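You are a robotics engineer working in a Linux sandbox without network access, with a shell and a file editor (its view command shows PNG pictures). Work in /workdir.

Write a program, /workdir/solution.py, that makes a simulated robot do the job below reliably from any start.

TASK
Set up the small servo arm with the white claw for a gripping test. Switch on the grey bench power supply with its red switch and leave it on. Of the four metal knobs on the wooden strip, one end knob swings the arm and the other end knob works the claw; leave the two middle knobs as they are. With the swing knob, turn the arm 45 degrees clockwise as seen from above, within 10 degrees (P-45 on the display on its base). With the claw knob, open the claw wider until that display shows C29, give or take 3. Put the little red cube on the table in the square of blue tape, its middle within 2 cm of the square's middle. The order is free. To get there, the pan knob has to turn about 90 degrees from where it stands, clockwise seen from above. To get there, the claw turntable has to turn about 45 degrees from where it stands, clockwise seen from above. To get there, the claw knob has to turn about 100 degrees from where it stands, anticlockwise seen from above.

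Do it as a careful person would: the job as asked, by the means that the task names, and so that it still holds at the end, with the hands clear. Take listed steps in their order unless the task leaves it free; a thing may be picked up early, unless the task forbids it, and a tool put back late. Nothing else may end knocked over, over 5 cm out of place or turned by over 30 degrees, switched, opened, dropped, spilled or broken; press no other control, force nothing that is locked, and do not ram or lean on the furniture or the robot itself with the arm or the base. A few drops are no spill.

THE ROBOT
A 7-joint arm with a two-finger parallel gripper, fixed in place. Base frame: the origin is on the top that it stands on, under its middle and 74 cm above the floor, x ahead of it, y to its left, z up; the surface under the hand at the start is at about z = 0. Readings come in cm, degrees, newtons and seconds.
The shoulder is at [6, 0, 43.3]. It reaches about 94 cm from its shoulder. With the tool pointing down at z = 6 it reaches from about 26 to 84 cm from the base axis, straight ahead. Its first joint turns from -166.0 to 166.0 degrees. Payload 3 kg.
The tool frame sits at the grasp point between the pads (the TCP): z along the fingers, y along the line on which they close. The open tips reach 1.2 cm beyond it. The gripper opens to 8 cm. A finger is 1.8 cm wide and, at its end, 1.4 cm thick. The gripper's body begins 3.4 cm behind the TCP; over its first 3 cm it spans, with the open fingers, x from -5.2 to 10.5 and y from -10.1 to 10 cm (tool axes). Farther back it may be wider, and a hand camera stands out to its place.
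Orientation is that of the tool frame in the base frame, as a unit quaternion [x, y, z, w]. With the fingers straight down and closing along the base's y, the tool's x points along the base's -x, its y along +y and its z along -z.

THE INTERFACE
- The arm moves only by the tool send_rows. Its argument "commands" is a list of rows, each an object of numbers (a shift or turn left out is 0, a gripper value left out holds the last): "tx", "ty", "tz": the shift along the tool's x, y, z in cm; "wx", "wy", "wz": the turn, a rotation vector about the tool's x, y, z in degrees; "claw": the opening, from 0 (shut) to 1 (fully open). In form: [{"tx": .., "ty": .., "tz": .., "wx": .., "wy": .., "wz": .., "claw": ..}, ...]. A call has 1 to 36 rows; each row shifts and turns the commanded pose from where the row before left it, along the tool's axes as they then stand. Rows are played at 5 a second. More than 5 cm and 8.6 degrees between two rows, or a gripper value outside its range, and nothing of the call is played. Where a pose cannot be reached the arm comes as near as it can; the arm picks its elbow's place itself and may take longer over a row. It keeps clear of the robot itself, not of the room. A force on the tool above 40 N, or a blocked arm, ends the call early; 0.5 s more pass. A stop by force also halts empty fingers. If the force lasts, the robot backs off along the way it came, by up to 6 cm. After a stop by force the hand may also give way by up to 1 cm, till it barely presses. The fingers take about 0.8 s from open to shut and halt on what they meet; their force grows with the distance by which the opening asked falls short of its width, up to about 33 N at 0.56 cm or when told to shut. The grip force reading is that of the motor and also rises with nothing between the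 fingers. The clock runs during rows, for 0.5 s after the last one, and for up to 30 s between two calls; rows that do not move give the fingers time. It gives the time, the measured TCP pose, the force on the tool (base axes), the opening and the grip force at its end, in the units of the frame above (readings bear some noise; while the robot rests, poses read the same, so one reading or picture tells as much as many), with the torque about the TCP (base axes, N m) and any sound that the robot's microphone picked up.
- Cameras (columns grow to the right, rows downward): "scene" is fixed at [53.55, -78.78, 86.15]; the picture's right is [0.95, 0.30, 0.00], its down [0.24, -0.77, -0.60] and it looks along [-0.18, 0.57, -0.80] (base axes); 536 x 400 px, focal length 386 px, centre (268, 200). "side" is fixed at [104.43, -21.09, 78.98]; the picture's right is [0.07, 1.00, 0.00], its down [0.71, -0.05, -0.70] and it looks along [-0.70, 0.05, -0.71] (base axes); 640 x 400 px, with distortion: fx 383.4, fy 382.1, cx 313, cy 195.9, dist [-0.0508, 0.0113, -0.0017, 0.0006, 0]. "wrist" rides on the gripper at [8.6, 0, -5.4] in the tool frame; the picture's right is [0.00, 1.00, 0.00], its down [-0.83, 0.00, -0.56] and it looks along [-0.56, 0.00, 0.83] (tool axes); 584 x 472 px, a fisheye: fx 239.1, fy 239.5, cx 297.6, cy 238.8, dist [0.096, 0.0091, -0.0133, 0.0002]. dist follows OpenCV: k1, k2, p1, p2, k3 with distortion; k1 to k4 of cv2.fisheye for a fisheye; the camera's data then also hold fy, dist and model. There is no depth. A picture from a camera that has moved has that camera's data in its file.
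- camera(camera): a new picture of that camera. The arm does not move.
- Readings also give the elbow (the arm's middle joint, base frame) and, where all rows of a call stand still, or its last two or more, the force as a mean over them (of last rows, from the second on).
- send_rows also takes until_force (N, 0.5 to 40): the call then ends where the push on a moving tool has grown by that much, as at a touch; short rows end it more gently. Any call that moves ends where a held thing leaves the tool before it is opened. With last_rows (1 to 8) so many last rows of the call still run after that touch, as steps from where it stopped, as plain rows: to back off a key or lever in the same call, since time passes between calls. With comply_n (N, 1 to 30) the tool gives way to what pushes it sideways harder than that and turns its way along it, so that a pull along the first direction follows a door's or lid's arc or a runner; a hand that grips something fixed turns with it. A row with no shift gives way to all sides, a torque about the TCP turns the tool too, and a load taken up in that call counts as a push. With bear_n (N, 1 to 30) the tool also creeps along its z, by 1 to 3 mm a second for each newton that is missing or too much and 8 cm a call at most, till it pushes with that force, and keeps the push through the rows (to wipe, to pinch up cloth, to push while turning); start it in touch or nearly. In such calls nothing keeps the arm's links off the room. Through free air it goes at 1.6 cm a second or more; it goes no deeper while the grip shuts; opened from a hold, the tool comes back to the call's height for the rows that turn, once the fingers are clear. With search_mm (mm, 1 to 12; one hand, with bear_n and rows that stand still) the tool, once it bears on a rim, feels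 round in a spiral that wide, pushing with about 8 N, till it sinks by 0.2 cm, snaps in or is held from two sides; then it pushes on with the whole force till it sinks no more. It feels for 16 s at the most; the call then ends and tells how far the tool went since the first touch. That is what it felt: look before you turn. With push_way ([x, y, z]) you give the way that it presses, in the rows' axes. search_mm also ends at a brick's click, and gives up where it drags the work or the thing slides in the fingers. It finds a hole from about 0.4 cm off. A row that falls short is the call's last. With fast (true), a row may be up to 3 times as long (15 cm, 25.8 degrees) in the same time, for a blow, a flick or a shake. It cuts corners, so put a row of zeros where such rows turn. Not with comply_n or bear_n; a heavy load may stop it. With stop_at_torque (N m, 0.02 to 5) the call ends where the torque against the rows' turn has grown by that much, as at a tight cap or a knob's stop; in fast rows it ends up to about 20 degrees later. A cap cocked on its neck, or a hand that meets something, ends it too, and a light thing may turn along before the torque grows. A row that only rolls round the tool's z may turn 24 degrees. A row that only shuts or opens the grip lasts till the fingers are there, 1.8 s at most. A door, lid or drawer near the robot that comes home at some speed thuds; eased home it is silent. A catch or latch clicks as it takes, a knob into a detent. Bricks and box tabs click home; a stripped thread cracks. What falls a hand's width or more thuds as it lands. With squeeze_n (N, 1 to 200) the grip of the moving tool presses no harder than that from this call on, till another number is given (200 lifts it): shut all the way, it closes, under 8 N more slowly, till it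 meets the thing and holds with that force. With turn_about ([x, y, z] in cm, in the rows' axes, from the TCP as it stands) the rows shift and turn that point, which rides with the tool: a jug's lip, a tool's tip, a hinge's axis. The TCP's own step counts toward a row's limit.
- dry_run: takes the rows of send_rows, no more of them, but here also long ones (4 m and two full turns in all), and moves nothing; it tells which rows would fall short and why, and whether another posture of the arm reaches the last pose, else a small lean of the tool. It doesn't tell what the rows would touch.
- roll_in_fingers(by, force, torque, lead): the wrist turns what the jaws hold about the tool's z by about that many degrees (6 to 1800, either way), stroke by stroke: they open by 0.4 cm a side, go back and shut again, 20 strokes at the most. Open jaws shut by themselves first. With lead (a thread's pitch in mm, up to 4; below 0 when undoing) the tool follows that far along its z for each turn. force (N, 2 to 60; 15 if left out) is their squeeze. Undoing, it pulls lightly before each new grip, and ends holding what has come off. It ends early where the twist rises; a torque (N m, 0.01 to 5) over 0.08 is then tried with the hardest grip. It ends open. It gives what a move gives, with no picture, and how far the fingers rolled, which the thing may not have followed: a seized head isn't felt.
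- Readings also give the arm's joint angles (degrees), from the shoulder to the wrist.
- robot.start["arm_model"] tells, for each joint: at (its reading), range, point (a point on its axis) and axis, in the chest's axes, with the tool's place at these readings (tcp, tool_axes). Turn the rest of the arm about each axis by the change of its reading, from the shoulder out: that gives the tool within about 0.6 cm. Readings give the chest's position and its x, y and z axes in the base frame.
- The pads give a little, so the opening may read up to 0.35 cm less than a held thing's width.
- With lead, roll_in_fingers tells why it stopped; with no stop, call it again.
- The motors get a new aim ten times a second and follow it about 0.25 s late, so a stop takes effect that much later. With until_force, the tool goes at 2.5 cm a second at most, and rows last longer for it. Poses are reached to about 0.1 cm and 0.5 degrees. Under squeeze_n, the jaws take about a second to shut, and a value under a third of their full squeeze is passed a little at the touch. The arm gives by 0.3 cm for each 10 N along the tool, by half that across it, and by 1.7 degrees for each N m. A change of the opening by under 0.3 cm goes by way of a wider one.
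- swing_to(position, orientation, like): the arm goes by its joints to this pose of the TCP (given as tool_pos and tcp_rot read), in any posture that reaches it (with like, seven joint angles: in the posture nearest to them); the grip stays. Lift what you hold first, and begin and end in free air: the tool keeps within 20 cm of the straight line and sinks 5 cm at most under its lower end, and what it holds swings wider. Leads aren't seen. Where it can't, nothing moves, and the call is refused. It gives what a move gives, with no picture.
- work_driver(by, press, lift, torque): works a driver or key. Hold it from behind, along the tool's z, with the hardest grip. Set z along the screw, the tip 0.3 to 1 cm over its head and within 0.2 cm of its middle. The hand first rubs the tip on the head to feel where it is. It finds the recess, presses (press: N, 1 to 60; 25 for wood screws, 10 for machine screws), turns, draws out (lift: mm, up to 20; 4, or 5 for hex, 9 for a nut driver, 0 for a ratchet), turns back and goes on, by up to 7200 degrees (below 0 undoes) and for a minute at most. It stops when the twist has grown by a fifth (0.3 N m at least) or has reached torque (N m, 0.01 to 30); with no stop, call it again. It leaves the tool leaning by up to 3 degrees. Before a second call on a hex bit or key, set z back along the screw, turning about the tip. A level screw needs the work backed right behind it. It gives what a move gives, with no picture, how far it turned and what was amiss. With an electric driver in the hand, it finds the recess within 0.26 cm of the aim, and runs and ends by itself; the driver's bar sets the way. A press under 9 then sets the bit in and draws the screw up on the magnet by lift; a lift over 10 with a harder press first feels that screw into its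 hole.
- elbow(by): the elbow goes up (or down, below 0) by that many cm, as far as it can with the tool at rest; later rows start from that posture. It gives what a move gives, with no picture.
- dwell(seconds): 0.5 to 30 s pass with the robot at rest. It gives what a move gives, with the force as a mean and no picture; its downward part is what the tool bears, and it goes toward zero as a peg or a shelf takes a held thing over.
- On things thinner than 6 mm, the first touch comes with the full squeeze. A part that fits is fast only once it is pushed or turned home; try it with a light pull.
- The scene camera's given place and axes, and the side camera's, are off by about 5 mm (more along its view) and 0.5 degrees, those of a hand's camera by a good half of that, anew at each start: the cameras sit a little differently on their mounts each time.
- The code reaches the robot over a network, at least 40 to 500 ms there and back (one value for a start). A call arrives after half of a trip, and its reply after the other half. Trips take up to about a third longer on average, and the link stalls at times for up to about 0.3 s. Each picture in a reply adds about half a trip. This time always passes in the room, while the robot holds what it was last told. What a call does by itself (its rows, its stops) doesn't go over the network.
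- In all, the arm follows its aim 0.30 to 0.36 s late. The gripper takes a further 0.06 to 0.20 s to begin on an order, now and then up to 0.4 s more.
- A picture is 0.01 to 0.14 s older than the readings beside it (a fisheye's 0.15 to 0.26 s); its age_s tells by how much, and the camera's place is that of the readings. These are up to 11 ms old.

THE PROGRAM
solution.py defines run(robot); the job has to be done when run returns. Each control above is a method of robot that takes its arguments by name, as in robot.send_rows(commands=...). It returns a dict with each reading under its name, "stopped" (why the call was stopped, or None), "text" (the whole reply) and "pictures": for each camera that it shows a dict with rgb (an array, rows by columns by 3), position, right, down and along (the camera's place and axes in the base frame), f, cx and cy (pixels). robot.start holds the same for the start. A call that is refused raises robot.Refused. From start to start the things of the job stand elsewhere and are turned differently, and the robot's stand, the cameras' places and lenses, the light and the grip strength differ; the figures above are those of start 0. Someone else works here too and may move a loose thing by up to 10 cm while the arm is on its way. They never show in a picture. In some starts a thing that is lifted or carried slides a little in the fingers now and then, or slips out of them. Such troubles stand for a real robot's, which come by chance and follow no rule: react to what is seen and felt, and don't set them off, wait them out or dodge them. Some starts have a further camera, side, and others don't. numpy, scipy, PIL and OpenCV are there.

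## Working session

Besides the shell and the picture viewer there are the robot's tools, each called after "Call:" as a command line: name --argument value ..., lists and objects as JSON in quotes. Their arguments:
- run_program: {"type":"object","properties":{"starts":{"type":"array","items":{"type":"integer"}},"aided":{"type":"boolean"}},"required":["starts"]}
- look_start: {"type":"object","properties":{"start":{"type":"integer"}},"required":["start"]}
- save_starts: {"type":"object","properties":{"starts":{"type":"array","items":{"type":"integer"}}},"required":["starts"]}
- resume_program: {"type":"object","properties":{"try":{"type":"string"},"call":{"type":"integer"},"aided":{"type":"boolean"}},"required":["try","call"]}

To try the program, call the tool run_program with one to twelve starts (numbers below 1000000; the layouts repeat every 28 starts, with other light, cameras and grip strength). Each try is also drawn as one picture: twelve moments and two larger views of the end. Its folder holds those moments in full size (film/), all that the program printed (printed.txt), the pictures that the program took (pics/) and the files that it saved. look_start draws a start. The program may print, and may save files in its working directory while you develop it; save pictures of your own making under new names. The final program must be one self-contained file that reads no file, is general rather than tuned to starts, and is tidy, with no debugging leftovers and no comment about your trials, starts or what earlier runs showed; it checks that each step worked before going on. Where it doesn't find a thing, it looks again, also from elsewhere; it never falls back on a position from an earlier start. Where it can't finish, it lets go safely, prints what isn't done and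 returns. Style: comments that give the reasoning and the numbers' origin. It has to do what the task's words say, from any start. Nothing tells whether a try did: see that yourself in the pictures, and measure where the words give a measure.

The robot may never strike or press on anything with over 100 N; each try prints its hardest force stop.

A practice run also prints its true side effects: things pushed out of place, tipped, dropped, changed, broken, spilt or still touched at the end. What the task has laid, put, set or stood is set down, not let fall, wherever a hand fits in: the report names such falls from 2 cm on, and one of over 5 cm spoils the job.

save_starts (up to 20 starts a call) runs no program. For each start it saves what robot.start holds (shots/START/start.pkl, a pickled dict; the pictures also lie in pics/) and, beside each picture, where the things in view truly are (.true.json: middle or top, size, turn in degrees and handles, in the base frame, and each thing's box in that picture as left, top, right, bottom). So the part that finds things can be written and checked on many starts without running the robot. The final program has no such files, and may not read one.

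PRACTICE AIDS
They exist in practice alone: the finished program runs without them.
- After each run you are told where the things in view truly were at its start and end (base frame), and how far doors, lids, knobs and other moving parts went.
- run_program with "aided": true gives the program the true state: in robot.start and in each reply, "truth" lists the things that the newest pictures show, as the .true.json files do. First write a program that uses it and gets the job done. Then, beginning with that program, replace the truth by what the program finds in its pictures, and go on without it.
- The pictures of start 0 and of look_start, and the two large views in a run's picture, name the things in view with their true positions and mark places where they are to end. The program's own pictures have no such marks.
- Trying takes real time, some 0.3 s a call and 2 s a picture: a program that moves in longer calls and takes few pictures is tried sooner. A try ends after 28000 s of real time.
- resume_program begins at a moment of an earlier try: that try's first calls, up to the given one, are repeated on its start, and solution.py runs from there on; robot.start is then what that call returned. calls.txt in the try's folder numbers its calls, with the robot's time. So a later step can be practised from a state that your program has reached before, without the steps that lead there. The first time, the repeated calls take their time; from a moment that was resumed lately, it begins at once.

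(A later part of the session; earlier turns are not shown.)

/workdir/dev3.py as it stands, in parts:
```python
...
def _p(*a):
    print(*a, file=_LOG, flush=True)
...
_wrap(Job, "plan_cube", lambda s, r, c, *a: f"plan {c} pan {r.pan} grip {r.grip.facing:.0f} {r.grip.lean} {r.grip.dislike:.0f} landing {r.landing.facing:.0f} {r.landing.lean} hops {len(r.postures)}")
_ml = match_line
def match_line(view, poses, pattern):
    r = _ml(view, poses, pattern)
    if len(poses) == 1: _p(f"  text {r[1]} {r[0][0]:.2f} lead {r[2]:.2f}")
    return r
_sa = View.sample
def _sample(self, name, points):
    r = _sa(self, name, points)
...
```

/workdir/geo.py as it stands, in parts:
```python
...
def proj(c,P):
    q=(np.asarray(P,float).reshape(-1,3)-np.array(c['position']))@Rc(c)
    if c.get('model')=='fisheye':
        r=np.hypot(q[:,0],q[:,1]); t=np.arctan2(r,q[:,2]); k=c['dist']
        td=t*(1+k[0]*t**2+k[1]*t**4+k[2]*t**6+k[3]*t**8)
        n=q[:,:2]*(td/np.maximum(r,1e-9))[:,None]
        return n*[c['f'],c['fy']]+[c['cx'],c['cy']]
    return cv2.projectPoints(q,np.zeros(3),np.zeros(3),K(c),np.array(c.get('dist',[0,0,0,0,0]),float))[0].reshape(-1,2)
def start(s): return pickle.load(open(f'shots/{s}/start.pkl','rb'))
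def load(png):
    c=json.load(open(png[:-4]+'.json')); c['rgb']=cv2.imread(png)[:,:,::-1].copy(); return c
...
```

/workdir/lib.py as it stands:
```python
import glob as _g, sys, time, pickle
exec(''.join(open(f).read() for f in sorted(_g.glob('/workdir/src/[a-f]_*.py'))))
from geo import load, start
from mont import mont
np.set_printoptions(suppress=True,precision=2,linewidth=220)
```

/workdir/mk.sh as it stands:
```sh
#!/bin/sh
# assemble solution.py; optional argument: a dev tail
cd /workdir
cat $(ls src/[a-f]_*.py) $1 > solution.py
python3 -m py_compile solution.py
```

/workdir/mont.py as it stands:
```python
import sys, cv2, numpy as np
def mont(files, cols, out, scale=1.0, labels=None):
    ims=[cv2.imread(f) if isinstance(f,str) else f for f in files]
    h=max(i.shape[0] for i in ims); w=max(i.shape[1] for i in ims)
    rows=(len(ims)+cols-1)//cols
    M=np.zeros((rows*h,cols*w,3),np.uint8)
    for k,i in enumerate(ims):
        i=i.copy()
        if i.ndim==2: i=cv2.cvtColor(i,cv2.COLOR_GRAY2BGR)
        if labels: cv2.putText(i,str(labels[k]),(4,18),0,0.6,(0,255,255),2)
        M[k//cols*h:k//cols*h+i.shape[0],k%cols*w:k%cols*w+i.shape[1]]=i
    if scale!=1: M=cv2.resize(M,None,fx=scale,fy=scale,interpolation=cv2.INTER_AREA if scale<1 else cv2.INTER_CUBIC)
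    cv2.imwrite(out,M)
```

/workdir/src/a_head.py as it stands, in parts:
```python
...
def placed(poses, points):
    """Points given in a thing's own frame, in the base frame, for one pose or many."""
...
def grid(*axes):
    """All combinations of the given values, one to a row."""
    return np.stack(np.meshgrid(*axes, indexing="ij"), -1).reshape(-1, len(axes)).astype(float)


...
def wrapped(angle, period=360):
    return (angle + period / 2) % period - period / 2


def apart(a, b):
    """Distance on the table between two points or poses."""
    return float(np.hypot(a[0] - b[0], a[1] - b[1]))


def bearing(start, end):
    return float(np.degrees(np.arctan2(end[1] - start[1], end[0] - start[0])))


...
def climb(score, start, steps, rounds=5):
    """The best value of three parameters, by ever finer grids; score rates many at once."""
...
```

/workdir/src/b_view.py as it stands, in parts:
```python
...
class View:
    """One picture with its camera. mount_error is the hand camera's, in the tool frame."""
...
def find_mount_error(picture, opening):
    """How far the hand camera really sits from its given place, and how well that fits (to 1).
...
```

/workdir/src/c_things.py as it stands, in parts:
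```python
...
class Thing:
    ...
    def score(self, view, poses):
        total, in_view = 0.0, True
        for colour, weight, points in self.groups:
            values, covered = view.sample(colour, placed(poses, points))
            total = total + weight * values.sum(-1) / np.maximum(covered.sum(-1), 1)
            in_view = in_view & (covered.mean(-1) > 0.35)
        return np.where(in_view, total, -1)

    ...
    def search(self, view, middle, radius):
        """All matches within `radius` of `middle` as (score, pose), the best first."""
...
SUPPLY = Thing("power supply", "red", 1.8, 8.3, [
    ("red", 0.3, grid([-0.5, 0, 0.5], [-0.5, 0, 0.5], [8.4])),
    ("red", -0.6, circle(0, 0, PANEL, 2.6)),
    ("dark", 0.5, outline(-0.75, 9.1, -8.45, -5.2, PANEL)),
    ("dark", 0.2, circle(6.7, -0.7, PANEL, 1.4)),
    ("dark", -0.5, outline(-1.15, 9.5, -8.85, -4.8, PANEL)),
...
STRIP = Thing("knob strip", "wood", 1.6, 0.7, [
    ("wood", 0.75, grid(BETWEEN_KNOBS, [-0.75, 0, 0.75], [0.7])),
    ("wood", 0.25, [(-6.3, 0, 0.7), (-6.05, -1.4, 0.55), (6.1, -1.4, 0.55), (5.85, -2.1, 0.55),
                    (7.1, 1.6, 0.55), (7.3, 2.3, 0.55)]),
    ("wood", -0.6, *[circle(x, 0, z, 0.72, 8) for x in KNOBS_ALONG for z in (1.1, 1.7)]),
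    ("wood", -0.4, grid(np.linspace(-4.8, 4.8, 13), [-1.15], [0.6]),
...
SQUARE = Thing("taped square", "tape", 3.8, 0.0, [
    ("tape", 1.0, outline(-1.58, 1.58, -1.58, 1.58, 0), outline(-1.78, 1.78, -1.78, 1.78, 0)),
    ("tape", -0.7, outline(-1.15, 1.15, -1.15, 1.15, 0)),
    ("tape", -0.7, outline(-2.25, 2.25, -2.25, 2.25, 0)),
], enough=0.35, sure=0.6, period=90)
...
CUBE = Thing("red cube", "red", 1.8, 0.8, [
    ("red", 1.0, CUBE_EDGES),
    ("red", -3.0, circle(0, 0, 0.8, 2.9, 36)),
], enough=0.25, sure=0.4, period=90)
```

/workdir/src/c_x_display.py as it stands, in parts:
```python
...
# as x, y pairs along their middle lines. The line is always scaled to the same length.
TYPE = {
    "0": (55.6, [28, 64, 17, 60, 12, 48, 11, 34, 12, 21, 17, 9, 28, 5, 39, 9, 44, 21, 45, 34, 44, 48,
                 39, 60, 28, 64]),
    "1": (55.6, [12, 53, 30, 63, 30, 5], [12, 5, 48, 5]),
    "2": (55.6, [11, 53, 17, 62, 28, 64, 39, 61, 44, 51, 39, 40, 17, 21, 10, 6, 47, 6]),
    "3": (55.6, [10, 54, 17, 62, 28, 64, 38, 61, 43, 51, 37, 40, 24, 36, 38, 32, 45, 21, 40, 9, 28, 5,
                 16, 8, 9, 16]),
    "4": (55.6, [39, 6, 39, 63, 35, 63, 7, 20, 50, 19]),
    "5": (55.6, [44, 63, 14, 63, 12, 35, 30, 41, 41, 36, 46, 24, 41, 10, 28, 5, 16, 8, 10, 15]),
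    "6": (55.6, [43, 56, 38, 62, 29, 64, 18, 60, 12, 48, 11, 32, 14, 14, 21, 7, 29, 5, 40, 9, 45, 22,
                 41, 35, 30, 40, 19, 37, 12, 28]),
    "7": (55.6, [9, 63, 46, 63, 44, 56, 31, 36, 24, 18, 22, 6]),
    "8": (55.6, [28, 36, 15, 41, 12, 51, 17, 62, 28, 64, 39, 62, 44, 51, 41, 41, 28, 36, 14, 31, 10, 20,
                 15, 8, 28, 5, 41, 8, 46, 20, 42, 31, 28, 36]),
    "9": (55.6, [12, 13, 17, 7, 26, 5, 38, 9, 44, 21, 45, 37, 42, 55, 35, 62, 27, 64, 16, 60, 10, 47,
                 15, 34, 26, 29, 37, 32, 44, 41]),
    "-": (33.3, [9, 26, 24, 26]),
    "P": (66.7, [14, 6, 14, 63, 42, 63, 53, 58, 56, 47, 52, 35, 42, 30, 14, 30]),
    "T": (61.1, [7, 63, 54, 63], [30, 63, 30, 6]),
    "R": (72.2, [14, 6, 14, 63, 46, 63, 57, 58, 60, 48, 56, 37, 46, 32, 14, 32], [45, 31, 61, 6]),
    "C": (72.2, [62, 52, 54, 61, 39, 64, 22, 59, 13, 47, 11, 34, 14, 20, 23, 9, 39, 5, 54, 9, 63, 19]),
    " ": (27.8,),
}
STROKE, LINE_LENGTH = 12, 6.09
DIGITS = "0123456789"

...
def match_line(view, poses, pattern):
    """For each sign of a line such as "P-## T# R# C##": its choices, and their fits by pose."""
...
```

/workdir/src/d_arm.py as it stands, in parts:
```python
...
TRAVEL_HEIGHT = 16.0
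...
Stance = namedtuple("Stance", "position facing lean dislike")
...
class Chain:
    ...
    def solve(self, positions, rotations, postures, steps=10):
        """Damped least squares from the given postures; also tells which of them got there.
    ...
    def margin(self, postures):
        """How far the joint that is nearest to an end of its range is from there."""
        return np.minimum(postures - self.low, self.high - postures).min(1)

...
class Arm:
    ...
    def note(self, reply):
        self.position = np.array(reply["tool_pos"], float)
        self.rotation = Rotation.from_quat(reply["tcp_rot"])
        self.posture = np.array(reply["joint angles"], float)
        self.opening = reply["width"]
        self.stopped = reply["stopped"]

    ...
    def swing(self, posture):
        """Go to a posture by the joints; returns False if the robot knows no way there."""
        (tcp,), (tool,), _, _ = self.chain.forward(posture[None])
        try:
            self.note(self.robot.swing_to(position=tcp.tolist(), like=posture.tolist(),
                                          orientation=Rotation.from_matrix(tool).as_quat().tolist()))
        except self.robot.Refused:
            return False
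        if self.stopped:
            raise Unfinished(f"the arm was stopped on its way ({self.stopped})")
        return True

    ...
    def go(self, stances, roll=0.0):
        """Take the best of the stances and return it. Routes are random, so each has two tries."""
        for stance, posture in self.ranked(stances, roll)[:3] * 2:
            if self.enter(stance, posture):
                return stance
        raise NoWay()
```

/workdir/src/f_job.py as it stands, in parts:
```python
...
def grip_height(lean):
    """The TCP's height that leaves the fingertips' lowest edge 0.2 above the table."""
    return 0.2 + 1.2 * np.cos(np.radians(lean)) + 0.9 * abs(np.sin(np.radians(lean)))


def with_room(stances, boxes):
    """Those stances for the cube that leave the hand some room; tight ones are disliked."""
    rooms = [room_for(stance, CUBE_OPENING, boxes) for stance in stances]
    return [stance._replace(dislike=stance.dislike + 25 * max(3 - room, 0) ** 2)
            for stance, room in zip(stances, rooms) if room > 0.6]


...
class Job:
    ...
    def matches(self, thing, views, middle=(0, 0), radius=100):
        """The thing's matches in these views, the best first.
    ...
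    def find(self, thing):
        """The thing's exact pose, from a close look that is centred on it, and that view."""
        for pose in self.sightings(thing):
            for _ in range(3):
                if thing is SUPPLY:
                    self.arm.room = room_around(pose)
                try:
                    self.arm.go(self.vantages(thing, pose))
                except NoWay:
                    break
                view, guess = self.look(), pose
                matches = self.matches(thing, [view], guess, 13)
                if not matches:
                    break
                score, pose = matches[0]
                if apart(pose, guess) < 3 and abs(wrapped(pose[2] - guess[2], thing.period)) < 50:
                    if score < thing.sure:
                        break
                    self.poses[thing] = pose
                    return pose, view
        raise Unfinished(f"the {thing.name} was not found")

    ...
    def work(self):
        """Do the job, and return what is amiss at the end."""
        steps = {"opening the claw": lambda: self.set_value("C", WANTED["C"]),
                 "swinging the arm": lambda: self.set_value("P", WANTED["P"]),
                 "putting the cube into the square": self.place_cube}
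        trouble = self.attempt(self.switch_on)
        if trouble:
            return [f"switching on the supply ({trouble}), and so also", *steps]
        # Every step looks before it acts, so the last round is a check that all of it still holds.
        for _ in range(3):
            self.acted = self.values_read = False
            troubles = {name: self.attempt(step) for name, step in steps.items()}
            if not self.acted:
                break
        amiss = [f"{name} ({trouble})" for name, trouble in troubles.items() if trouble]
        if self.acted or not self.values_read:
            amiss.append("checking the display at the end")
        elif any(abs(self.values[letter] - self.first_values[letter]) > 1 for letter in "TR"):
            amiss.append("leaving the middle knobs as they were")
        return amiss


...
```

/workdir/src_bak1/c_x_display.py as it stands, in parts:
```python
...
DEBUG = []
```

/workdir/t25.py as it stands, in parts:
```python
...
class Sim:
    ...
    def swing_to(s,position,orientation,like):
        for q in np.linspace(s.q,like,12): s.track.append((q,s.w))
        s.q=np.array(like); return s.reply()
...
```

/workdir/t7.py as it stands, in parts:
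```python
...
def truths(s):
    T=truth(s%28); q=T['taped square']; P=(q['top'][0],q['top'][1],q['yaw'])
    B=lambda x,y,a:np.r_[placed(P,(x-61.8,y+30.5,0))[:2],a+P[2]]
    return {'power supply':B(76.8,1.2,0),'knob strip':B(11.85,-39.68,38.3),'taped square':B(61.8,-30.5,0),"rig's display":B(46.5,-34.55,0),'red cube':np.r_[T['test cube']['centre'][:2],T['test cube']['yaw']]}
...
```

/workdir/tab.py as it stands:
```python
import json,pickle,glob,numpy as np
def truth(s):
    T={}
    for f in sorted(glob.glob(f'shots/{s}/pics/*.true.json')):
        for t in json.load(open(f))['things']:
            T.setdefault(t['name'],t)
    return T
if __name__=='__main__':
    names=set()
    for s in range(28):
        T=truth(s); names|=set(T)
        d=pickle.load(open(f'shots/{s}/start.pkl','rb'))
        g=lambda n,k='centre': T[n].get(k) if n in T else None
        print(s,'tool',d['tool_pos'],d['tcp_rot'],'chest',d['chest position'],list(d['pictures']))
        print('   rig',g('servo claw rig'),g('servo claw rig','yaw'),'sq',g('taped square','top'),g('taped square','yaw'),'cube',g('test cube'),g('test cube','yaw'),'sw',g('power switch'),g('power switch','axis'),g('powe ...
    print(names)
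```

```bash
cd /workdir; tail -32 src/c_x_display.py; cat > t34.py <<'E'
from lib import *
S=pickle.load(open('v/disp_set.pkl','rb'))
numbers = ("#", "##", "-#", "-##")
patterns = [f"P{p} T{t} R{r} C{c}" for p, t, r, c in itertools.product(numbers, numbers, numbers, numbers[:2])]
for f,me,d in S[::6]:
    v=View(load(f),me)
    fit=lambda poses,p: np.mean([x.max(1) for _,x in match_line(v,poses,p)],axis=0)
    pose=d
    for _ in range(2):
        slid = pose + placed((0, 0, pose[2]), grid(np.arange(-0.45, 0.46, 0.05), [0], [0]))
        sc=np.array([fit(slid,p) for p in patterns]); b,sh=np.unravel_index(np.argmax(sc),sc.shape)
        pose,_=climb(lambda q: fit(q,patterns[b]),slid[sh],(0.06,0.06,1),3)
    o=f[5:-10]
    for k in np.argsort(-sc.max(1))[:4]:
        q,s=climb(lambda q: fit(q,patterns[k]),slid[np.argmax(sc[k])],(0.06,0.06,1),3)
        cells=match_line(v,q[None],patterns[k])
        o+=' | %s %.2f worst %.2f'%(''.join(c[np.argmax(x[0])] for c,x in cells),s,min(x.max() for _,x in cells))
    print(o)
E
python3 t34.py
```

```text
            choices = DIGITS if sign == "#" else sign
            # The line is centred in the display, and the signs are 69 high.
            flat = (SIGNS[choices[0]][0] + (left - edges[-1] / 2, -34.5)) * LINE_LENGTH / edges[-1]
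            points = np.c_[flat, np.full(len(flat), DISPLAY_TOP)]
            seen = standardised(view.sample("green", placed(poses, points))[0])
            cells.append((choices, seen @ np.array([SIGNS[choice][1] for choice in choices]).T))
    return cells


def read_display(view, pose):
    """The displayed values by their letters, or None where they can't be told for sure."""
    def fit(poses, pattern):
        return np.mean([fits.max(1) for _, fits in match_line(view, poses, pattern)], axis=0)

    numbers = ("#", "##", "-#", "-##")
    patterns = [f"P{p} T{t} R{r} C{c}" for p, t, r, c in
                itertools.product(numbers, numbers, numbers, numbers[:2])]
    # The display's frame gives the line's place only to 4 mm along it. Even a wrong pattern
    # finds the line's height and slant, so that the second round picks the right one.
    for _ in range(2):
        slid = pose + placed((0, 0, pose[2]), grid(np.arange(-0.45, 0.46, 0.05), [0], [0]))
        scores = np.array([fit(slid, pattern) for pattern in patterns])
        best, shift = np.unravel_index(np.argmax(scores), scores.shape)
        pose, _ = climb(lambda poses: fit(poses, patterns[best]), slid[shift], (0.06, 0.06, 1), 3)
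    cells = [(choices, fits[0]) for choices, fits in match_line(view, pose[None], patterns[best])]
    worst = min(fits.max() for _, fits in cells)
    lead = min(np.diff(np.sort(fits))[-1] for choices, fits in cells if choices == DIGITS)
    text = "".join(choices[np.argmax(fits)] for choices, fits in cells)
    DEBUG.append((text, worst, lead, np.mean([fits.max() for _, fits in cells])))
    if worst < 0.6 or lead < 0.02:
        return None
    return {letter: int(number) for letter, number in re.findall(r"([PTRC])(-?\d+)", text)}
009_start31/pics/045 | P0T0R0C18 0.96 worst 0.93 | P0T0R04C8 0.83 worst 0.28 | P0T04R4C8 0.72 worst 0.27 | P0T0R-0C8 0.63 worst 0.01
009_start31/pics/199 | P-44T0R0C29 0.92 worst 0.82 | P-44T0R04C9 0.83 worst 0.33 | P-4T70R0C29 0.81 worst -0.10 | P-44T04R4C9 0.75 worst 0.33
009_start34/pics/153 | P-32T0R0C29 0.91 worst 0.82 | P-32T0R04C9 0.82 worst 0.31 | P-3T70R0C29 0.80 worst -0.03 | P-32T04R4C9 0.72 worst 0.24
009_start34/pics/358 | P-32T0R0C29 0.91 worst 0.81 | P-32T0R04C9 0.82 worst 0.31 | P-3T70R0C29 0.80 worst -0.05 | P-32T04R4C9 0.72 worst 0.32
009_start34/pics/593 | P51T0R0C29 0.94 worst 0.89 | P51T0R04C9 0.84 worst 0.34 | P5T70R0C29 0.80 worst -0.21 | P51T04R4C9 0.73 worst 0.34
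009_start38/pics/044 | P0T0R0C18 0.94 worst 0.91 | P0T0R04C8 0.81 worst 0.28 | P0T04R4C8 0.70 worst 0.30 | P-6T0R0C1 0.63 worst -0.05
009_start42/pics/042 | P0T0R0C18 0.95 worst 0.90 | P0T0R04C8 0.83 worst 0.28 | P0T04R4C8 0.71 worst 0.28 | P0T0R-0C8 0.61 worst -0.11
011_start28/pics/048 | P0T0R0C18 0.93 worst 0.90 | P0T0R04C8 0.81 worst 0.29 | P0T04R4C8 0.70 worst 0.29 | P-0T0R0C6 0.63 worst -0.03
011_start32/pics/045 | P0T0R0C18 0.92 worst 0.90 | P0T0R04C8 0.80 worst 0.27 | P0T04R4C8 0.69 worst 0.26 | P-0T0R0C1 0.63 worst -0.04
011_start37/pics/046 | P0T0R0C18 0.95 worst 0.91 | P0T0R04C8 0.82 worst 0.30 | P0T04R4C8 0.71 worst 0.29 | P0T0R-0C8 0.64 worst 0.02
011_start59/pics/043 | P0T0R0C18 0.91 worst 0.87 | P0T0R04C8 0.80 worst 0.28 | P0T04R4C8 0.70 worst 0.27 | P-0T0R0C1 0.64 worst -0.03
011_start62/pics/050 | P0T0R0C18 0.94 worst 0.91 | P0T0R04C8 0.82 worst 0.30 | P0T04R4C8 0.70 worst 0.29 | P-0T0R0C1 0.65 worst -0.03
011_start62/pics/196 | P-44T0R0C29 0.90 worst 0.80 | P-44T0R04C9 0.81 worst 0.31 | P-4T70R0C29 0.79 worst -0.08 | P44T0R0C29 0.74 worst 0.32
011_start62/pics/385 | P-45T0R0C29 0.89 worst 0.81 | P-45T0R04C9 0.80 worst 0.30 | P-4T70R0C29 0.79 worst -0.01 | P45T0R0C29 0.73 worst 0.35
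011_start70/pics/137 | P-42T0R0C29 0.93 worst 0.85 | P-42T0R04C9 0.84 worst 0.33 | P-4T70R0C29 0.82 worst -0.05 | P-42T04R4C9 0.75 worst 0.34
```

```bash
cd /workdir; python3 - <<'E'
s=open('src/c_x_display.py').read()
s=s.replace('''    DEBUG.append((text, worst, lead, np.mean([fits.max() for _, fits in cells])))
    if worst < 0.6''','''    # A sign that is there fits by 0.75 and more, one of a wrong pattern by 0.35 at the most.
    if worst < 0.6''')
open('src/c_x_display.py','w').write(s)
E
for d in shots/*; do [ -f $d/pics/000_side.png ] || ls $d/pics | grep -q side || echo "noside $d"; done; ls shots | sort -n | tr '\n' ' '; ls shots/1 shots/1/pics; cat t7.py | head -30; cat src/*.py | awk 'length>100' | wc -l
```

```text
0 1 2 3 4 5 6 7 8 9 10 11 12 13 14 15 16 17 18 19 20 21 22 23 24 25 26 27 31 shots/1:
pics
start.pkl

shots/1/pics:
000_scene.json
000_scene.png
000_scene.true.json
000_side.json
000_side.png
000_side.true.json
000_wrist.json
000_wrist.png
000_wrist.true.json
import sys,time
exec(''.join(open(f'src/{n}.py').read() for n in ['a_head','b_view','c_things']))
from geo import start
from tab import truth
np.set_printoptions(suppress=True,precision=2,linewidth=220)
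def truths(s):
    T=truth(s%28); q=T['taped square']; P=(q['top'][0],q['top'][1],q['yaw'])
    B=lambda x,y,a:np.r_[placed(P,(x-61.8,y+30.5,0))[:2],a+P[2]]
    return {'power supply':B(76.8,1.2,0),'knob strip':B(11.85,-39.68,38.3),'taped square':B(61.8,-30.5,0),"rig's display":B(46.5,-34.55,0),'red cube':np.r_[T['test cube']['centre'][:2],T['test cube']['yaw']]}
if __name__=='__main__':
  things=[globals()[n] for n in sys.argv[1:]]
  for th in things: th.enough=0.2
  for s in range(28):
    d=start(s); t0=time.time(); me,q=find_mount_error(d['pictures']['wrist'],d['width'])
    V={k:View(p,me if k=='wrist' else None) for k,p in d['pictures'].items()}
    for th in things:
        out=''
        for k,v in V.items():
            M=th.search(v,(6,0),95); tr=truths(s)[th.name]
            good=[m for m in M if apart(m[1],tr)<3]; bad=[m for m in M if apart(m[1],tr)>=3]
            out+=f' | {k[:2]} '+(f'{good[0][0]:.2f} e{apart(good[0][1],tr):.1f} {wrapped(good[0][1][2]-tr[2],th.period):4.0f}' if good else '      -       ')+(f' F{bad[0][0]:.2f} {bad[0][1][:2].round()}' if bad else '').ljust(18)
        print(f'{s:2d}',th.name[:6],out,f'{time.time()-t0:.1f}s')
18
```

Call:
save_starts --starts '[1000,1001,1002,1003,1004,1005,1006,1007,1008,1009,1010,1011,1012,1013,1014,1015,1016,1017,1018,1019]'

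```text
shots/1000: start.pkl, pics/000_scene.true.json, pics/000_wrist.true.json, pics/000_side.true.json
shots/1001: start.pkl, pics/000_scene.true.json, pics/000_wrist.true.json, pics/000_side.true.json
shots/1002: start.pkl, pics/000_scene.true.json, pics/000_wrist.true.json, pics/000_side.true.json
shots/1003: start.pkl, pics/000_scene.true.json, pics/000_wrist.true.json, pics/000_side.true.json
shots/1004: start.pkl, pics/000_scene.true.json, pics/000_wrist.true.json, pics/000_side.true.json
shots/1005: start.pkl, pics/000_scene.true.json, pics/000_wrist.true.json, pics/000_side.true.json
shots/1006: start.pkl, pics/000_scene.true.json, pics/000_wrist.true.json, pics/000_side.true.json
shots/1007: start.pkl, pics/000_scene.true.json, pics/000_wrist.true.json, pics/000_side.true.json
shots/1008: start.pkl, pics/000_scene.true.json, pics/000_wrist.true.json, pics/000_side.true.json
shots/1009: start.pkl, pics/000_scene.true.json, pics/000_wrist.true.json, pics/000_side.true.json
shots/1010: start.pkl, pics/000_scene.true.json, pics/000_wrist.true.json, pics/000_side.true.json
shots/1011: start.pkl, pics/000_scene.true.json, pics/000_wrist.true.json, pics/000_side.true.json
shots/1012: start.pkl, pics/000_scene.true.json, pics/000_wrist.true.json, pics/000_side.true.json
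shots/1013: start.pkl, pics/000_scene.true.json, pics/000_wrist.true.json, pics/000_side.true.json
shots/1014: start.pkl, pics/000_scene.true.json, pics/000_wrist.true.json, pics/000_side.true.json
shots/1015: start.pkl, pics/000_scene.true.json, pics/000_wrist.true.json, pics/000_side.true.json
shots/1016: start.pkl, pics/000_scene.true.json, pics/000_wrist.true.json, pics/000_side.true.json
shots/1017: start.pkl, pics/000_scene.true.json, pics/000_wrist.true.json, pics/000_side.true.json
shots/1018: start.pkl, pics/000_scene.true.json, pics/000_wrist.true.json, pics/000_side.true.json
shots/1019: start.pkl, pics/000_scene.true.json, pics/000_wrist.true.json, pics/000_side.true.json
```

```bash
cd /workdir; cat > t35.py <<'E'
from lib import *
from t7 import truths
for s in range(1000+int(sys.argv[1]),1020,2):
    d=start(s); me,q=find_mount_error(d['pictures']['wrist'],d['width'])
    V={k:View(p,me if k=='wrist' else None) for k,p in d['pictures'].items()}
    line=f'{s} L{s%28:2d} mount {q:.2f}'
    for th in (SUPPLY,STRIP,SQUARE,CUBE):
        line+=f' || {th.name.split()[-1][:4]}'
        for k in ('scene','side'):
            M=th.search(V[k],(0,0),100); tr=truths(s)[th.name]
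            good=[m for m in M if apart(m[1],tr)<3]; bad=[m for m in M if apart(m[1],tr)>=3]
            line+=' '+(f'{good[0][0]:.2f}' if good else ' -- ')+('!' if good and abs(wrapped(good[0][1][2]-tr[2],th.period))>40 and th is not CUBE else ' ')+(f'F{bad[0][0]:.2f}' if bad else '     ')
    print(line,flush=True)
E
(python3 t35.py 0 > o1.txt &  python3 t35.py 1 > o2.txt; wait); sort o1.txt o2.txt; cat src/*.py | awk 'length>100'
```

```text
1000 L20 mount 0.83 || supp 0.91        --  F0.56 || stri 0.34       0.79 F0.58 || squa 0.86        --        || cube 0.62 F0.82 0.42      
1001 L21 mount 0.63 || supp 0.90        --        || stri 0.53 F0.39 0.45       || squa 0.68        --        || cube 0.63 F0.88 0.44 F0.40
1002 L22 mount 0.76 || supp 0.81       0.73       || stri 0.52 F0.31 0.66 F0.49 || squa 0.48        --        || cube 0.58 F0.87 0.55 F0.56
1003 L23 mount 0.86 || supp 0.84        --        || stri 0.52       0.53 F0.32 || squa 0.59        --        || cube 0.61 F0.88 0.58 F0.36
1004 L24 mount 0.57 || supp 0.57       0.98       || stri 0.65 F0.42 0.31       || squa  --        0.64       || cube 0.60 F0.35 0.72 F0.74
1005 L25 mount 0.70 || supp 0.92       0.77       || stri 0.55 F0.37 0.81 F0.57 || squa 0.90       0.77       || cube 0.66 F0.78 0.80 F0.58
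1006 L26 mount 0.84 || supp 0.97       0.76       || stri 0.35       0.52 F0.46 || squa 0.78        --        || cube 0.72 F0.78 0.46 F0.94
1007 L27 mount 0.78 || supp  --  F0.62 0.81       || stri  --  F0.64 0.58 F0.40 || squa  --        0.36       || cube 0.71 F0.59 0.61 F0.64
1008 L 0 mount 0.90 || supp 0.87       0.74       || stri 0.39       0.66 F0.46 || squa 0.53       0.51       || cube 0.61 F0.73 0.61 F0.51
1009 L 1 mount 0.53 || supp 0.97       0.82       || stri 0.43 F0.34 0.59 F0.38 || squa 0.90       0.54       || cube 0.56 F0.93 0.70 F0.63
1010 L 2 mount 0.86 || supp  --  F0.73 0.85       || stri 0.70 F0.48 0.40 F0.31 || squa  --        0.62       || cube 0.79 F0.54 0.66 F0.71
1011 L 3 mount 0.90 || supp  --        0.77       || stri 0.35 F0.31 0.71 F0.47 || squa 0.90       0.77       || cube 0.71 F0.78 0.76 F0.58
1012 L 4 mount 0.67 || supp 0.99       0.82       || stri 0.56 F0.31 0.70 F0.51 || squa 0.95        --        || cube 0.68 F0.95 0.40 F0.70
1013 L 5 mount 0.85 || supp 0.91       0.82       || stri 0.46       0.53 F0.45 || squa 0.56        --        || cube 0.65 F0.83 0.52 F0.78
1014 L 6 mount 0.71 || supp 0.96        --        || stri 0.39        --  F0.34 || squa 0.95        --        || cube 0.65 F0.84 0.76      
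1015 L 7 mount 0.84 || supp 0.95       0.84       || stri 0.50 F0.33 0.50 F0.33 || squa 0.84       0.78       || cube 0.72 F0.86 0.48 F0.87
1016 L 8 mount 0.73 || supp 0.98       0.75       || stri  --        0.72 F0.40 || squa 0.74       0.79       || cube 0.62 F0.77 0.44 F0.59
1017 L 9 mount 0.64 || supp  --        0.71       || stri 0.31 F0.35 0.68 F0.46 || squa 0.73       0.64       || cube 0.61 F0.83 0.39 F0.26
1018 L10 mount 0.72 || supp 0.96        --        || stri 0.32 F0.56 0.56 F0.34 || squa 0.87        --        || cube 0.69 F0.92 0.52 F0.34
1019 L11 mount 0.69 || supp 0.74        --        || stri 0.45 F0.41 0.47 F0.34 || squa 0.57        --        || cube 0.55 F0.73 0.68      
    "0": (55.6, [28, 64, 17, 60, 12, 48, 11, 34, 12, 21, 17, 9, 28, 5, 39, 9, 44, 21, 45, 34, 44, 48,
    "3": (55.6, [10, 54, 17, 62, 28, 64, 38, 61, 43, 51, 37, 40, 24, 36, 38, 32, 45, 21, 40, 9, 28, 5,
    "6": (55.6, [43, 56, 38, 62, 29, 64, 18, 60, 12, 48, 11, 32, 14, 14, 21, 7, 29, 5, 40, 9, 45, 22,
    "8": (55.6, [28, 36, 15, 41, 12, 51, 17, 62, 28, 64, 39, 62, 44, 51, 41, 41, 28, 36, 14, 31, 10, 20,
    "9": (55.6, [12, 13, 17, 7, 26, 5, 38, 9, 44, 21, 45, 37, 42, 55, 35, 62, 27, 64, 16, 60, 10, 47,
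    "C": (72.2, [62, 52, 54, 61, 39, 64, 22, 59, 13, 47, 11, 34, 14, 20, 23, 9, 39, 5, 54, 9, 63, 19]),
        awkward = 15 * np.maximum(9 - gaps, 0).sum(0) + 3 * np.maximum(25 - self.margin(postures), 0)
                bends = self.random.normal(0, spread, (79, 2, 7)) * (self.random.random((79, 1, 7)) < 0.5)
                keys[1:, 1:3] = np.clip(keys[1:, 1:3] + bends, self.chain.low + 5, self.chain.high - 5)
                                          orientation=Rotation.from_matrix(tool).as_quat().tolist()))
            drawn_in, _ = self.chain.solve(self.position * (0.93, 0.93, 1), self.rotation.as_matrix(),
    """The rig's plate and pan servo, and its turntable with the boom, the wrist and the open claw."""
    """Ways to set the cube down, best with the lean that it was gripped with, so that it is level."""
    return with_room([Stance(np.r_[square[:2], grip_height(lean)], facing, lean, 5 * abs(lean - held_lean))
        front = self.arm.go([Stance(placed(supply, (0, -5, TRAVEL_HEIGHT)), supply[2] - 90, -17, 0)])
        # The rocker's raised end lies 1.15 behind its pivot and 9.2 high, the tips 1.2 under the TCP.
        if not matches or apart(matches[0][1], strip) > 0.7 or abs(wrapped(matches[0][1][2] - strip[2])) > 5:
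        print("Done: the supply is on, the display shows P{P} and C{C}, and the cube is in the square."
```

```bash
cd /workdir; cat > t36.py <<'E'
from lib import *
from t7 import truths
import geo
ims=[];L=[]
for s in list(range(28))+list(range(1000,1020)):
    d=start(s); me,q=find_mount_error(d['pictures']['wrist'],d['width'])
    V={k:View(p,me if k=='wrist' else None) for k,p in d['pictures'].items()}
    tr=truths(s)['power supply']; line=''; show=False
    for k in ('scene','wrist','side'):
        M=SUPPLY.search(V[k],(0,0),100)
        good=[m for m in M if apart(m[1],tr)<3 and abs(wrapped(m[1][2]-tr[2]))<25]; bad=[m for m in M if not(apart(m[1],tr)<3 and abs(wrapped(m[1][2]-tr[2]))<25)]
        line+=f' | {k} '+(f'{good[0][0]:.2f}' if good else ' -- ')+(f' F{bad[0][0]:.2f} {bad[0][1]}' if bad else '')
        if k=='scene' and (bad or not good or good[0][0]<0.7):
            show=True
            im=d['pictures']['scene']['rgb'][:,:,::-1].copy()
            for m,col in [(m[1],(0,0,255)) for m in bad]+[(tr,(0,255,0))]:
                P=geo.proj(d['pictures']['scene'],placed(m,[(-3.5,-9.6,7.8),(11.7,-9.6,7.8),(11.7,10.5,7.8),(-3.5,10.5,7.8)]))
                cv2.polylines(im,[P.astype(np.int32)],True,col,1)
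            ims.append(im); L.append(s)
        elif bad: show=True
    if show: print(s,s%28,tr,line,flush=True)
mont(ims[:12],3,'v/sup.png',labels=L)
E
python3 t36.py
```

```text
1 1 [76.8  1.2  0. ]  | scene  --  | wrist  --  | side 0.73
3 3 [76.8  1.2  0. ]  | scene  --  | wrist 0.60 | side 0.90
21 21 [-1.2 66.8 90. ]  | scene  --  | wrist 0.71 | side 0.91
22 22 [76.8  1.2  0. ]  | scene  --  | wrist  --  | side 0.88
26 26 [71.8  1.2  0. ]  | scene 0.62 | wrist  --  | side 0.81
1000 20 [76.8  1.2  0. ]  | scene 0.91 | wrist 0.63 | side  --  F0.56 [78.1   5.05  3.  ]
1004 24 [-1.2 66.8 90. ]  | scene 0.57 | wrist  --  | side 0.98
1007 27 [76.8  1.2  0. ]  | scene  --  F0.62 [76.53  4.48  0.  ] | wrist  --  | side 0.81
1010 2 [71.8  1.2  0. ]  | scene  --  F0.73 [72.44  4.49  1.5 ] | wrist 0.73 | side 0.85
1011 3 [76.8  1.2  0. ]  | scene  --  | wrist 0.59 | side 0.77
1017 9 [76.8  1.2  0. ]  | scene  --  | wrist  --  | side 0.71
```

View /workdir/v/sup.png

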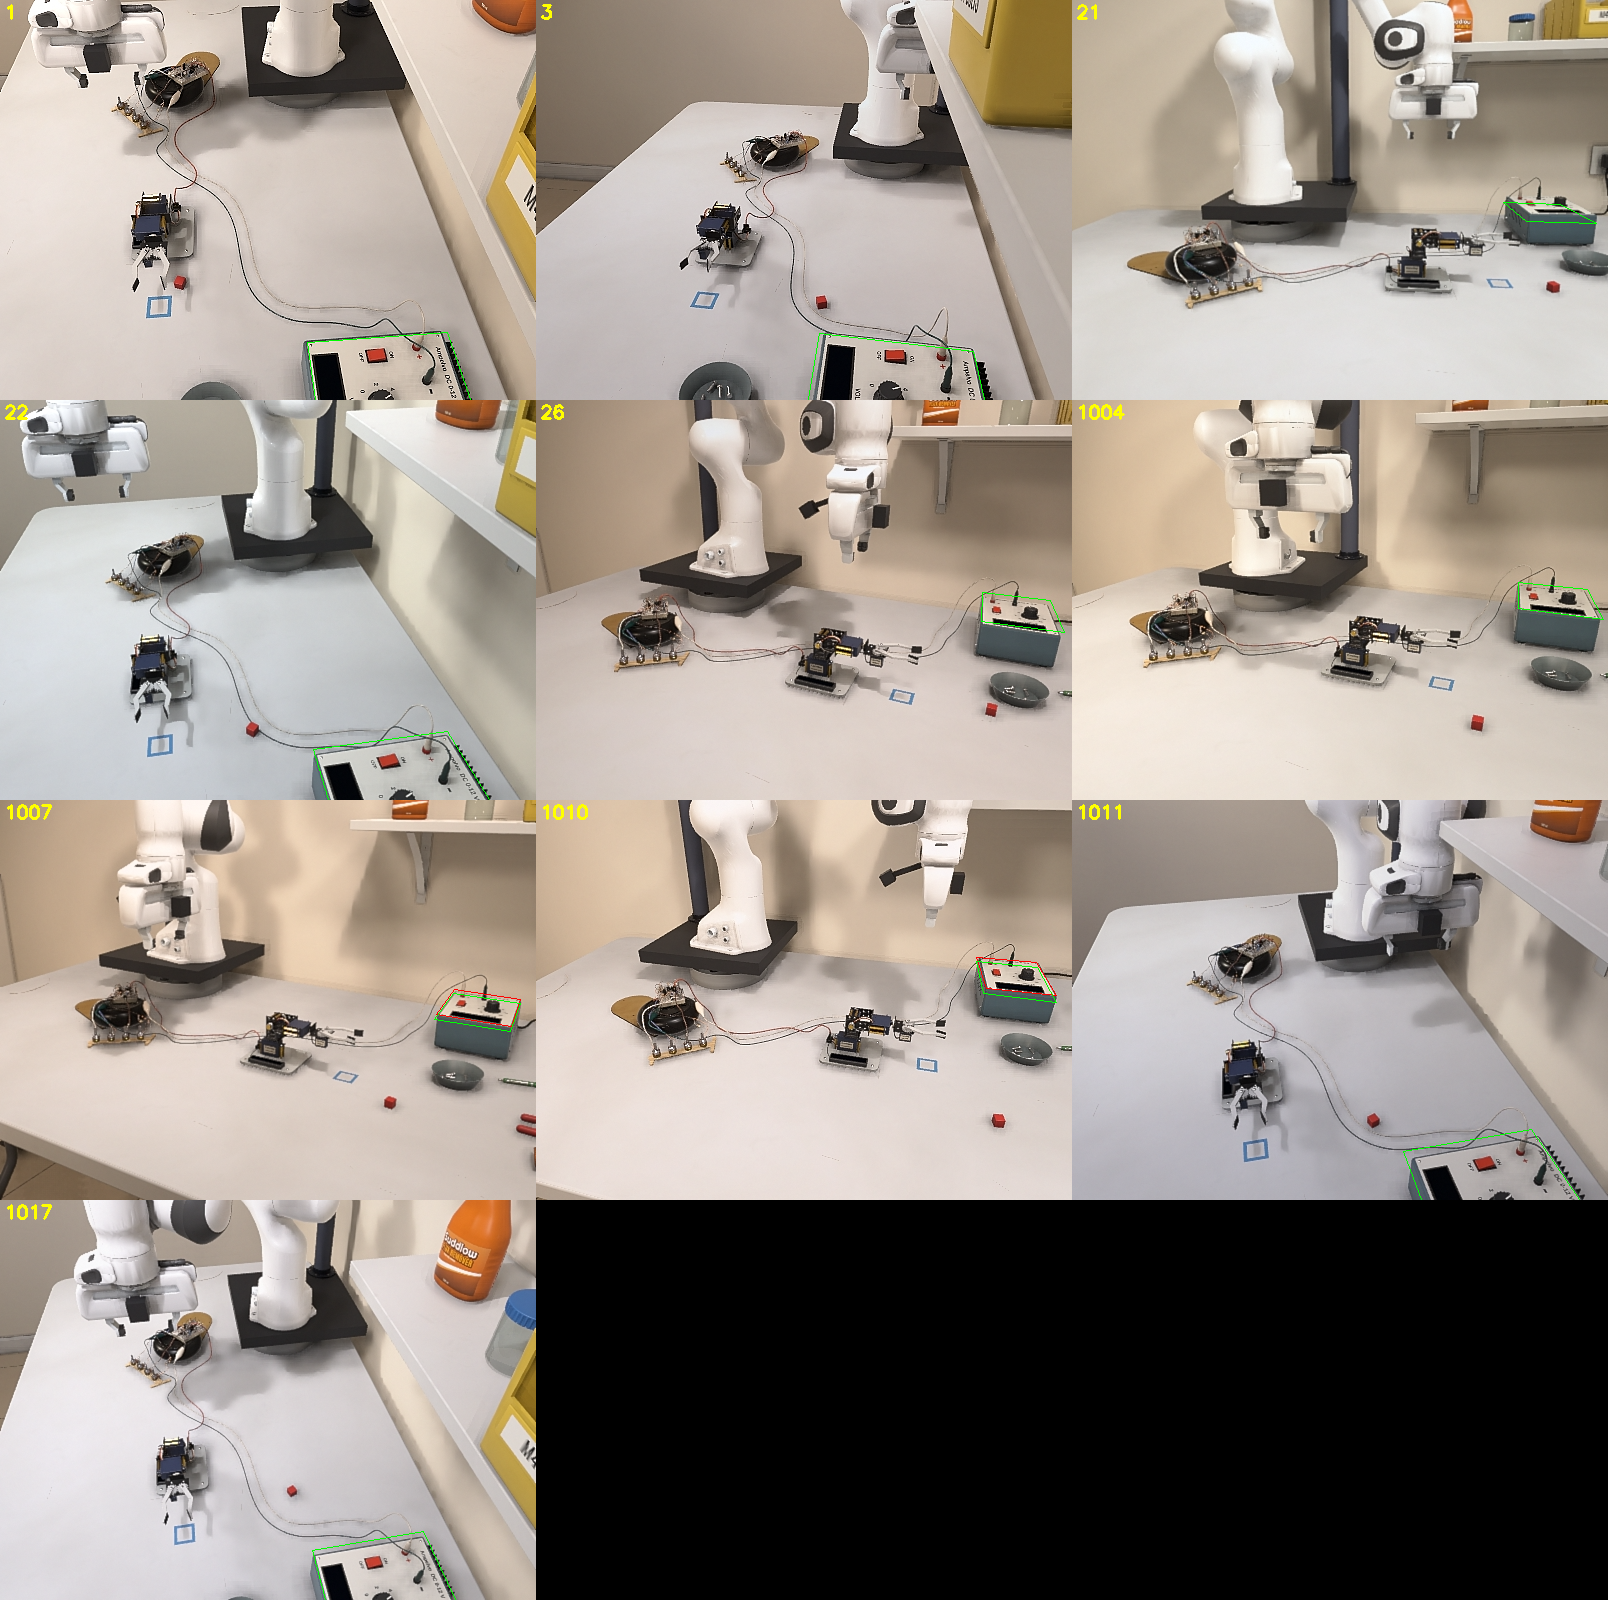

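```bash
cd /workdir; python3 - <<'E'
s=open('src/c_things.py').read()
s=s.replace('''            in_view = in_view & (covered.mean(-1) > 0.35)
''','''            # Only the lesser features may be out of the picture.
            in_view = in_view & ((covered.mean(-1) > 0.35) | (abs(weight) <= 0.2))
''')
open('src/c_things.py','w').write(s)
E
python3 t36.py
```

```text
21 21 [-1.2 66.8 90. ]  | scene  --  | wrist 0.71 | side 0.91
26 26 [71.8  1.2  0. ]  | scene 0.62 | wrist  --  | side 0.81
1000 20 [76.8  1.2  0. ]  | scene 0.91 | wrist 0.63 | side  --  F0.56 [78.1   5.05  3.  ]
1004 24 [-1.2 66.8 90. ]  | scene 0.57 | wrist  --  | side 0.98
1007 27 [76.8  1.2  0. ]  | scene  --  F0.62 [76.53  4.48  0.  ] | wrist  --  | side 0.81
1010 2 [71.8  1.2  0. ]  | scene  --  F0.73 [72.44  4.49  1.5 ] | wrist 0.73 | side 0.85
```

```bash
cd /workdir; python3 - <<'E'
def sub(f,pairs):
    s=open(f).read()
    for a,b in pairs:
        assert s.count(a)==1,(f,a,s.count(a))
        s=s.replace(a,b)
    open(f,'w').write(s)

s=open('src/c_x_display.py').read()
i,j=s.index('TYPE = {'),s.index('STROKE, LINE_LENGTH')
s=s[:i]+'''TYPE = {
    "0": (55.6, [28, 64, 17, 60, 12, 48, 11, 34, 12, 21, 17, 9, 28, 5, 39, 9, 44, 21, 45, 34,
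                 44, 48, 39, 60, 28, 64]),
    "1": (55.6, [12, 53, 30, 63, 30, 5], [12, 5, 48, 5]),
    "2": (55.6, [11, 53, 17, 62, 28, 64, 39, 61, 44, 51, 39, 40, 17, 21, 10, 6, 47, 6]),
    "3": (55.6, [10, 54, 17, 62, 28, 64, 38, 61, 43, 51, 37, 40, 24, 36, 38, 32, 45, 21, 40, 9,
                 28, 5, 16, 8, 9, 16]),
    "4": (55.6, [39, 6, 39, 63, 35, 63, 7, 20, 50, 19]),
    "5": (55.6, [44, 63, 14, 63, 12, 35, 30, 41, 41, 36, 46, 24, 41, 10, 28, 5, 16, 8, 10, 15]),
    "6": (55.6, [43, 56, 38, 62, 29, 64, 18, 60, 12, 48, 11, 32, 14, 14, 21, 7, 29, 5, 40, 9,
                 45, 22, 41, 35, 30, 40, 19, 37, 12, 28]),
    "7": (55.6, [9, 63, 46, 63, 44, 56, 31, 36, 24, 18, 22, 6]),
    "8": (55.6, [28, 36, 15, 41, 12, 51, 17, 62, 28, 64, 39, 62, 44, 51, 41, 41, 28, 36, 14, 31,
                 10, 20, 15, 8, 28, 5, 41, 8, 46, 20, 42, 31, 28, 36]),
    "9": (55.6, [12, 13, 17, 7, 26, 5, 38, 9, 44, 21, 45, 37, 42, 55, 35, 62, 27, 64, 16, 60,
                 10, 47, 15, 34, 26, 29, 37, 32, 44, 41]),
    "-": (33.3, [9, 26, 24, 26]),
    "P": (66.7, [14, 6, 14, 63, 42, 63, 53, 58, 56, 47, 52, 35, 42, 30, 14, 30]),
    "T": (61.1, [7, 63, 54, 63], [30, 63, 30, 6]),
    "R": (72.2, [14, 6, 14, 63, 46, 63, 57, 58, 60, 48, 56, 37, 46, 32, 14, 32], [45, 31, 61, 6]),
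    "C": (72.2, [62, 52, 54, 61, 39, 64, 22, 59, 13, 47, 11, 34, 14, 20, 23, 9, 39, 5, 54, 9,
                 63, 19]),
    " ": (27.8,),
}
'''+s[j:]
open('src/c_x_display.py','w').write(s)

sub('src/d_arm.py',[
('''        awkward = 15 * np.maximum(9 - gaps, 0).sum(0) + 3 * np.maximum(25 - self.margin(postures), 0)
''','''        awkward = (15 * np.maximum(9 - gaps, 0).sum(0)
                   + 3 * np.maximum(25 - self.margin(postures), 0))
'''),
('''                bends = self.random.normal(0, spread, (79, 2, 7)) * (self.random.random((79, 1, 7)) < 0.5)
                keys[1:, 1:3] = np.clip(keys[1:, 1:3] + bends, self.chain.low + 5, self.chain.high - 5)
''','''                bends = self.random.normal(0, spread, (79, 2, 7))
                bent = keys[1:, 1:3] + bends * (self.random.random((79, 1, 7)) < 0.5)
                keys[1:, 1:3] = np.clip(bent, self.chain.low + 5, self.chain.high - 5)
'''),
('''        try:
            self.note(self.robot.swing_to(position=tcp.tolist(), like=posture.tolist(),
                                          orientation=Rotation.from_matrix(tool).as_quat().tolist()))
''','''        orientation = Rotation.from_matrix(tool).as_quat()
        try:
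            self.note(self.robot.swing_to(position=tcp.tolist(), orientation=orientation.tolist(),
                                          like=posture.tolist()))
'''),
('''            drawn_in, _ = self.chain.solve(self.position * (0.93, 0.93, 1), self.rotation.as_matrix(),
                                           self.posture[None])
''','''            drawn_in, _ = self.chain.solve(self.position * (0.93, 0.93, 1),
                                           self.rotation.as_matrix(), self.posture[None])
'''),
])
sub('src/f_job.py',[
('''    """The rig's plate and pan servo, and its turntable with the boom, the wrist and the open claw."""''',
 '''    """The rig's plate and pan servo, and on its turntable the boom, the wrist and the claw."""'''),
('''    """Ways to set the cube down, best with the lean that it was gripped with, so that it is level."""
    return with_room([Stance(np.r_[square[:2], grip_height(lean)], facing, lean, 5 * abs(lean - held_lean))
                      for facing in square[2] + np.arange(0, 360, 15)
                      for lean in {held_lean, held_lean / 2, 0}], boxes)
''','''    """Ways to set the cube down, best with the lean that it was gripped with: it is level then."""
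    stances = [Stance(np.r_[square[:2], grip_height(lean)], facing, lean, 5 * abs(lean - held_lean))
               for facing in square[2] + np.arange(0, 360, 15)
               for lean in {held_lean, held_lean / 2, 0}]
    return with_room(stances, boxes)
'''),
('''        front = self.arm.go([Stance(placed(supply, (0, -5, TRAVEL_HEIGHT)), supply[2] - 90, -17, 0)])
''','''        front = Stance(placed(supply, (0, -5, TRAVEL_HEIGHT)), supply[2] - 90, -17, 0)
        self.arm.go([front])
'''),
('''        # The rocker's raised end lies 1.15 behind its pivot and 9.2 high, the tips 1.2 under the TCP.
''','''        # The rocker's raised end is 1.15 behind its pivot and 9.2 high; the tips are 1.2 below
        # the TCP. The press is slow and ends at 6 N, once the rocker has tipped over.
'''),
('''        if not matches or apart(matches[0][1], strip) > 0.7 or abs(wrapped(matches[0][1][2] - strip[2])) > 5:
            raise''','''        if not matches or not alike(matches[0][1], strip, 0.7, 5):
            raise'''),
('''                if apart(pose, guess) < 3 and abs(wrapped(pose[2] - guess[2], thing.period)) < 50:
''','''                if alike(pose, guess, 3, 50, thing.period):
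'''),
('''            return [f"switching on the supply ({trouble}), and so also", *steps]
''','''            return [f"switching on the supply ({trouble})", *steps]
'''),
('''        print("Done: the supply is on, the display shows P{P} and C{C}, and the cube is in the square."
              .format(**job.values))''','''        print(f"Done: the supply is on, the display shows P{job.values['P']} and "
              f"C{job.values['C']}, and the cube is in the square.")'''),
])
sub('src/a_head.py',[
('''def bearing(start, end):''','''def alike(a, b, distance, angle, period=360):
    """Whether two poses differ by less than this distance and this angle."""
    return apart(a, b) < distance and abs(wrapped(a[2] - b[2], period)) < angle


def bearing(start, end):'''),
])
E
./mk.sh; awk 'length>100' solution.py; python3 -m pyflakes solution.py 2>&1 | head; python3 - <<'E'
import ast,re
s=open('/workdir/solution.py').read(); t=ast.parse(s)
names=[n.name for n in ast.walk(t) if isinstance(n,(ast.FunctionDef,ast.ClassDef))]+[x.id for n in t.body if isinstance(n,ast.Assign) for tt in n.targets for x in ast.walk(tt) if isinstance(x,ast.Name)]
print([n for n in names if len(re.findall(r'\b'+n+r'\b',s))<2])
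print(len(s.splitlines()))
E
python3 - <<'E'
s=open('/workdir/dev3.py').read()
i,j=s.index('_ml = match_line'),s.index('_sa = View.sample')
s=s[:i]+'''_ml = match_line
def match_line(view, poses, pattern):
    r = _ml(view, poses, pattern)
    if len(poses) == 1:
        _p("  text " + "".join(c[np.argmax(f[0])] for c, f in r) + " %.2f lead %.2f" % (min(f.max() for c, f in r), min(np.diff(np.sort(f[0]))[-1] for c, f in r if c == DIGITS)))
    return r
'''+s[j:]
open('/workdir/dev3.py','w').write(s)
open('/workdir/dev4.py','w').write(s+'''
_init = Job.__init__
def _init2(self, robot):
    _init(self, robot); self.fixed_cameras = ["scene"]
Job.__init__ = _init2
''')
E
./mk.sh dev4.py
```

```text
python3.13: No module named pyflakes
['run']
1261
```

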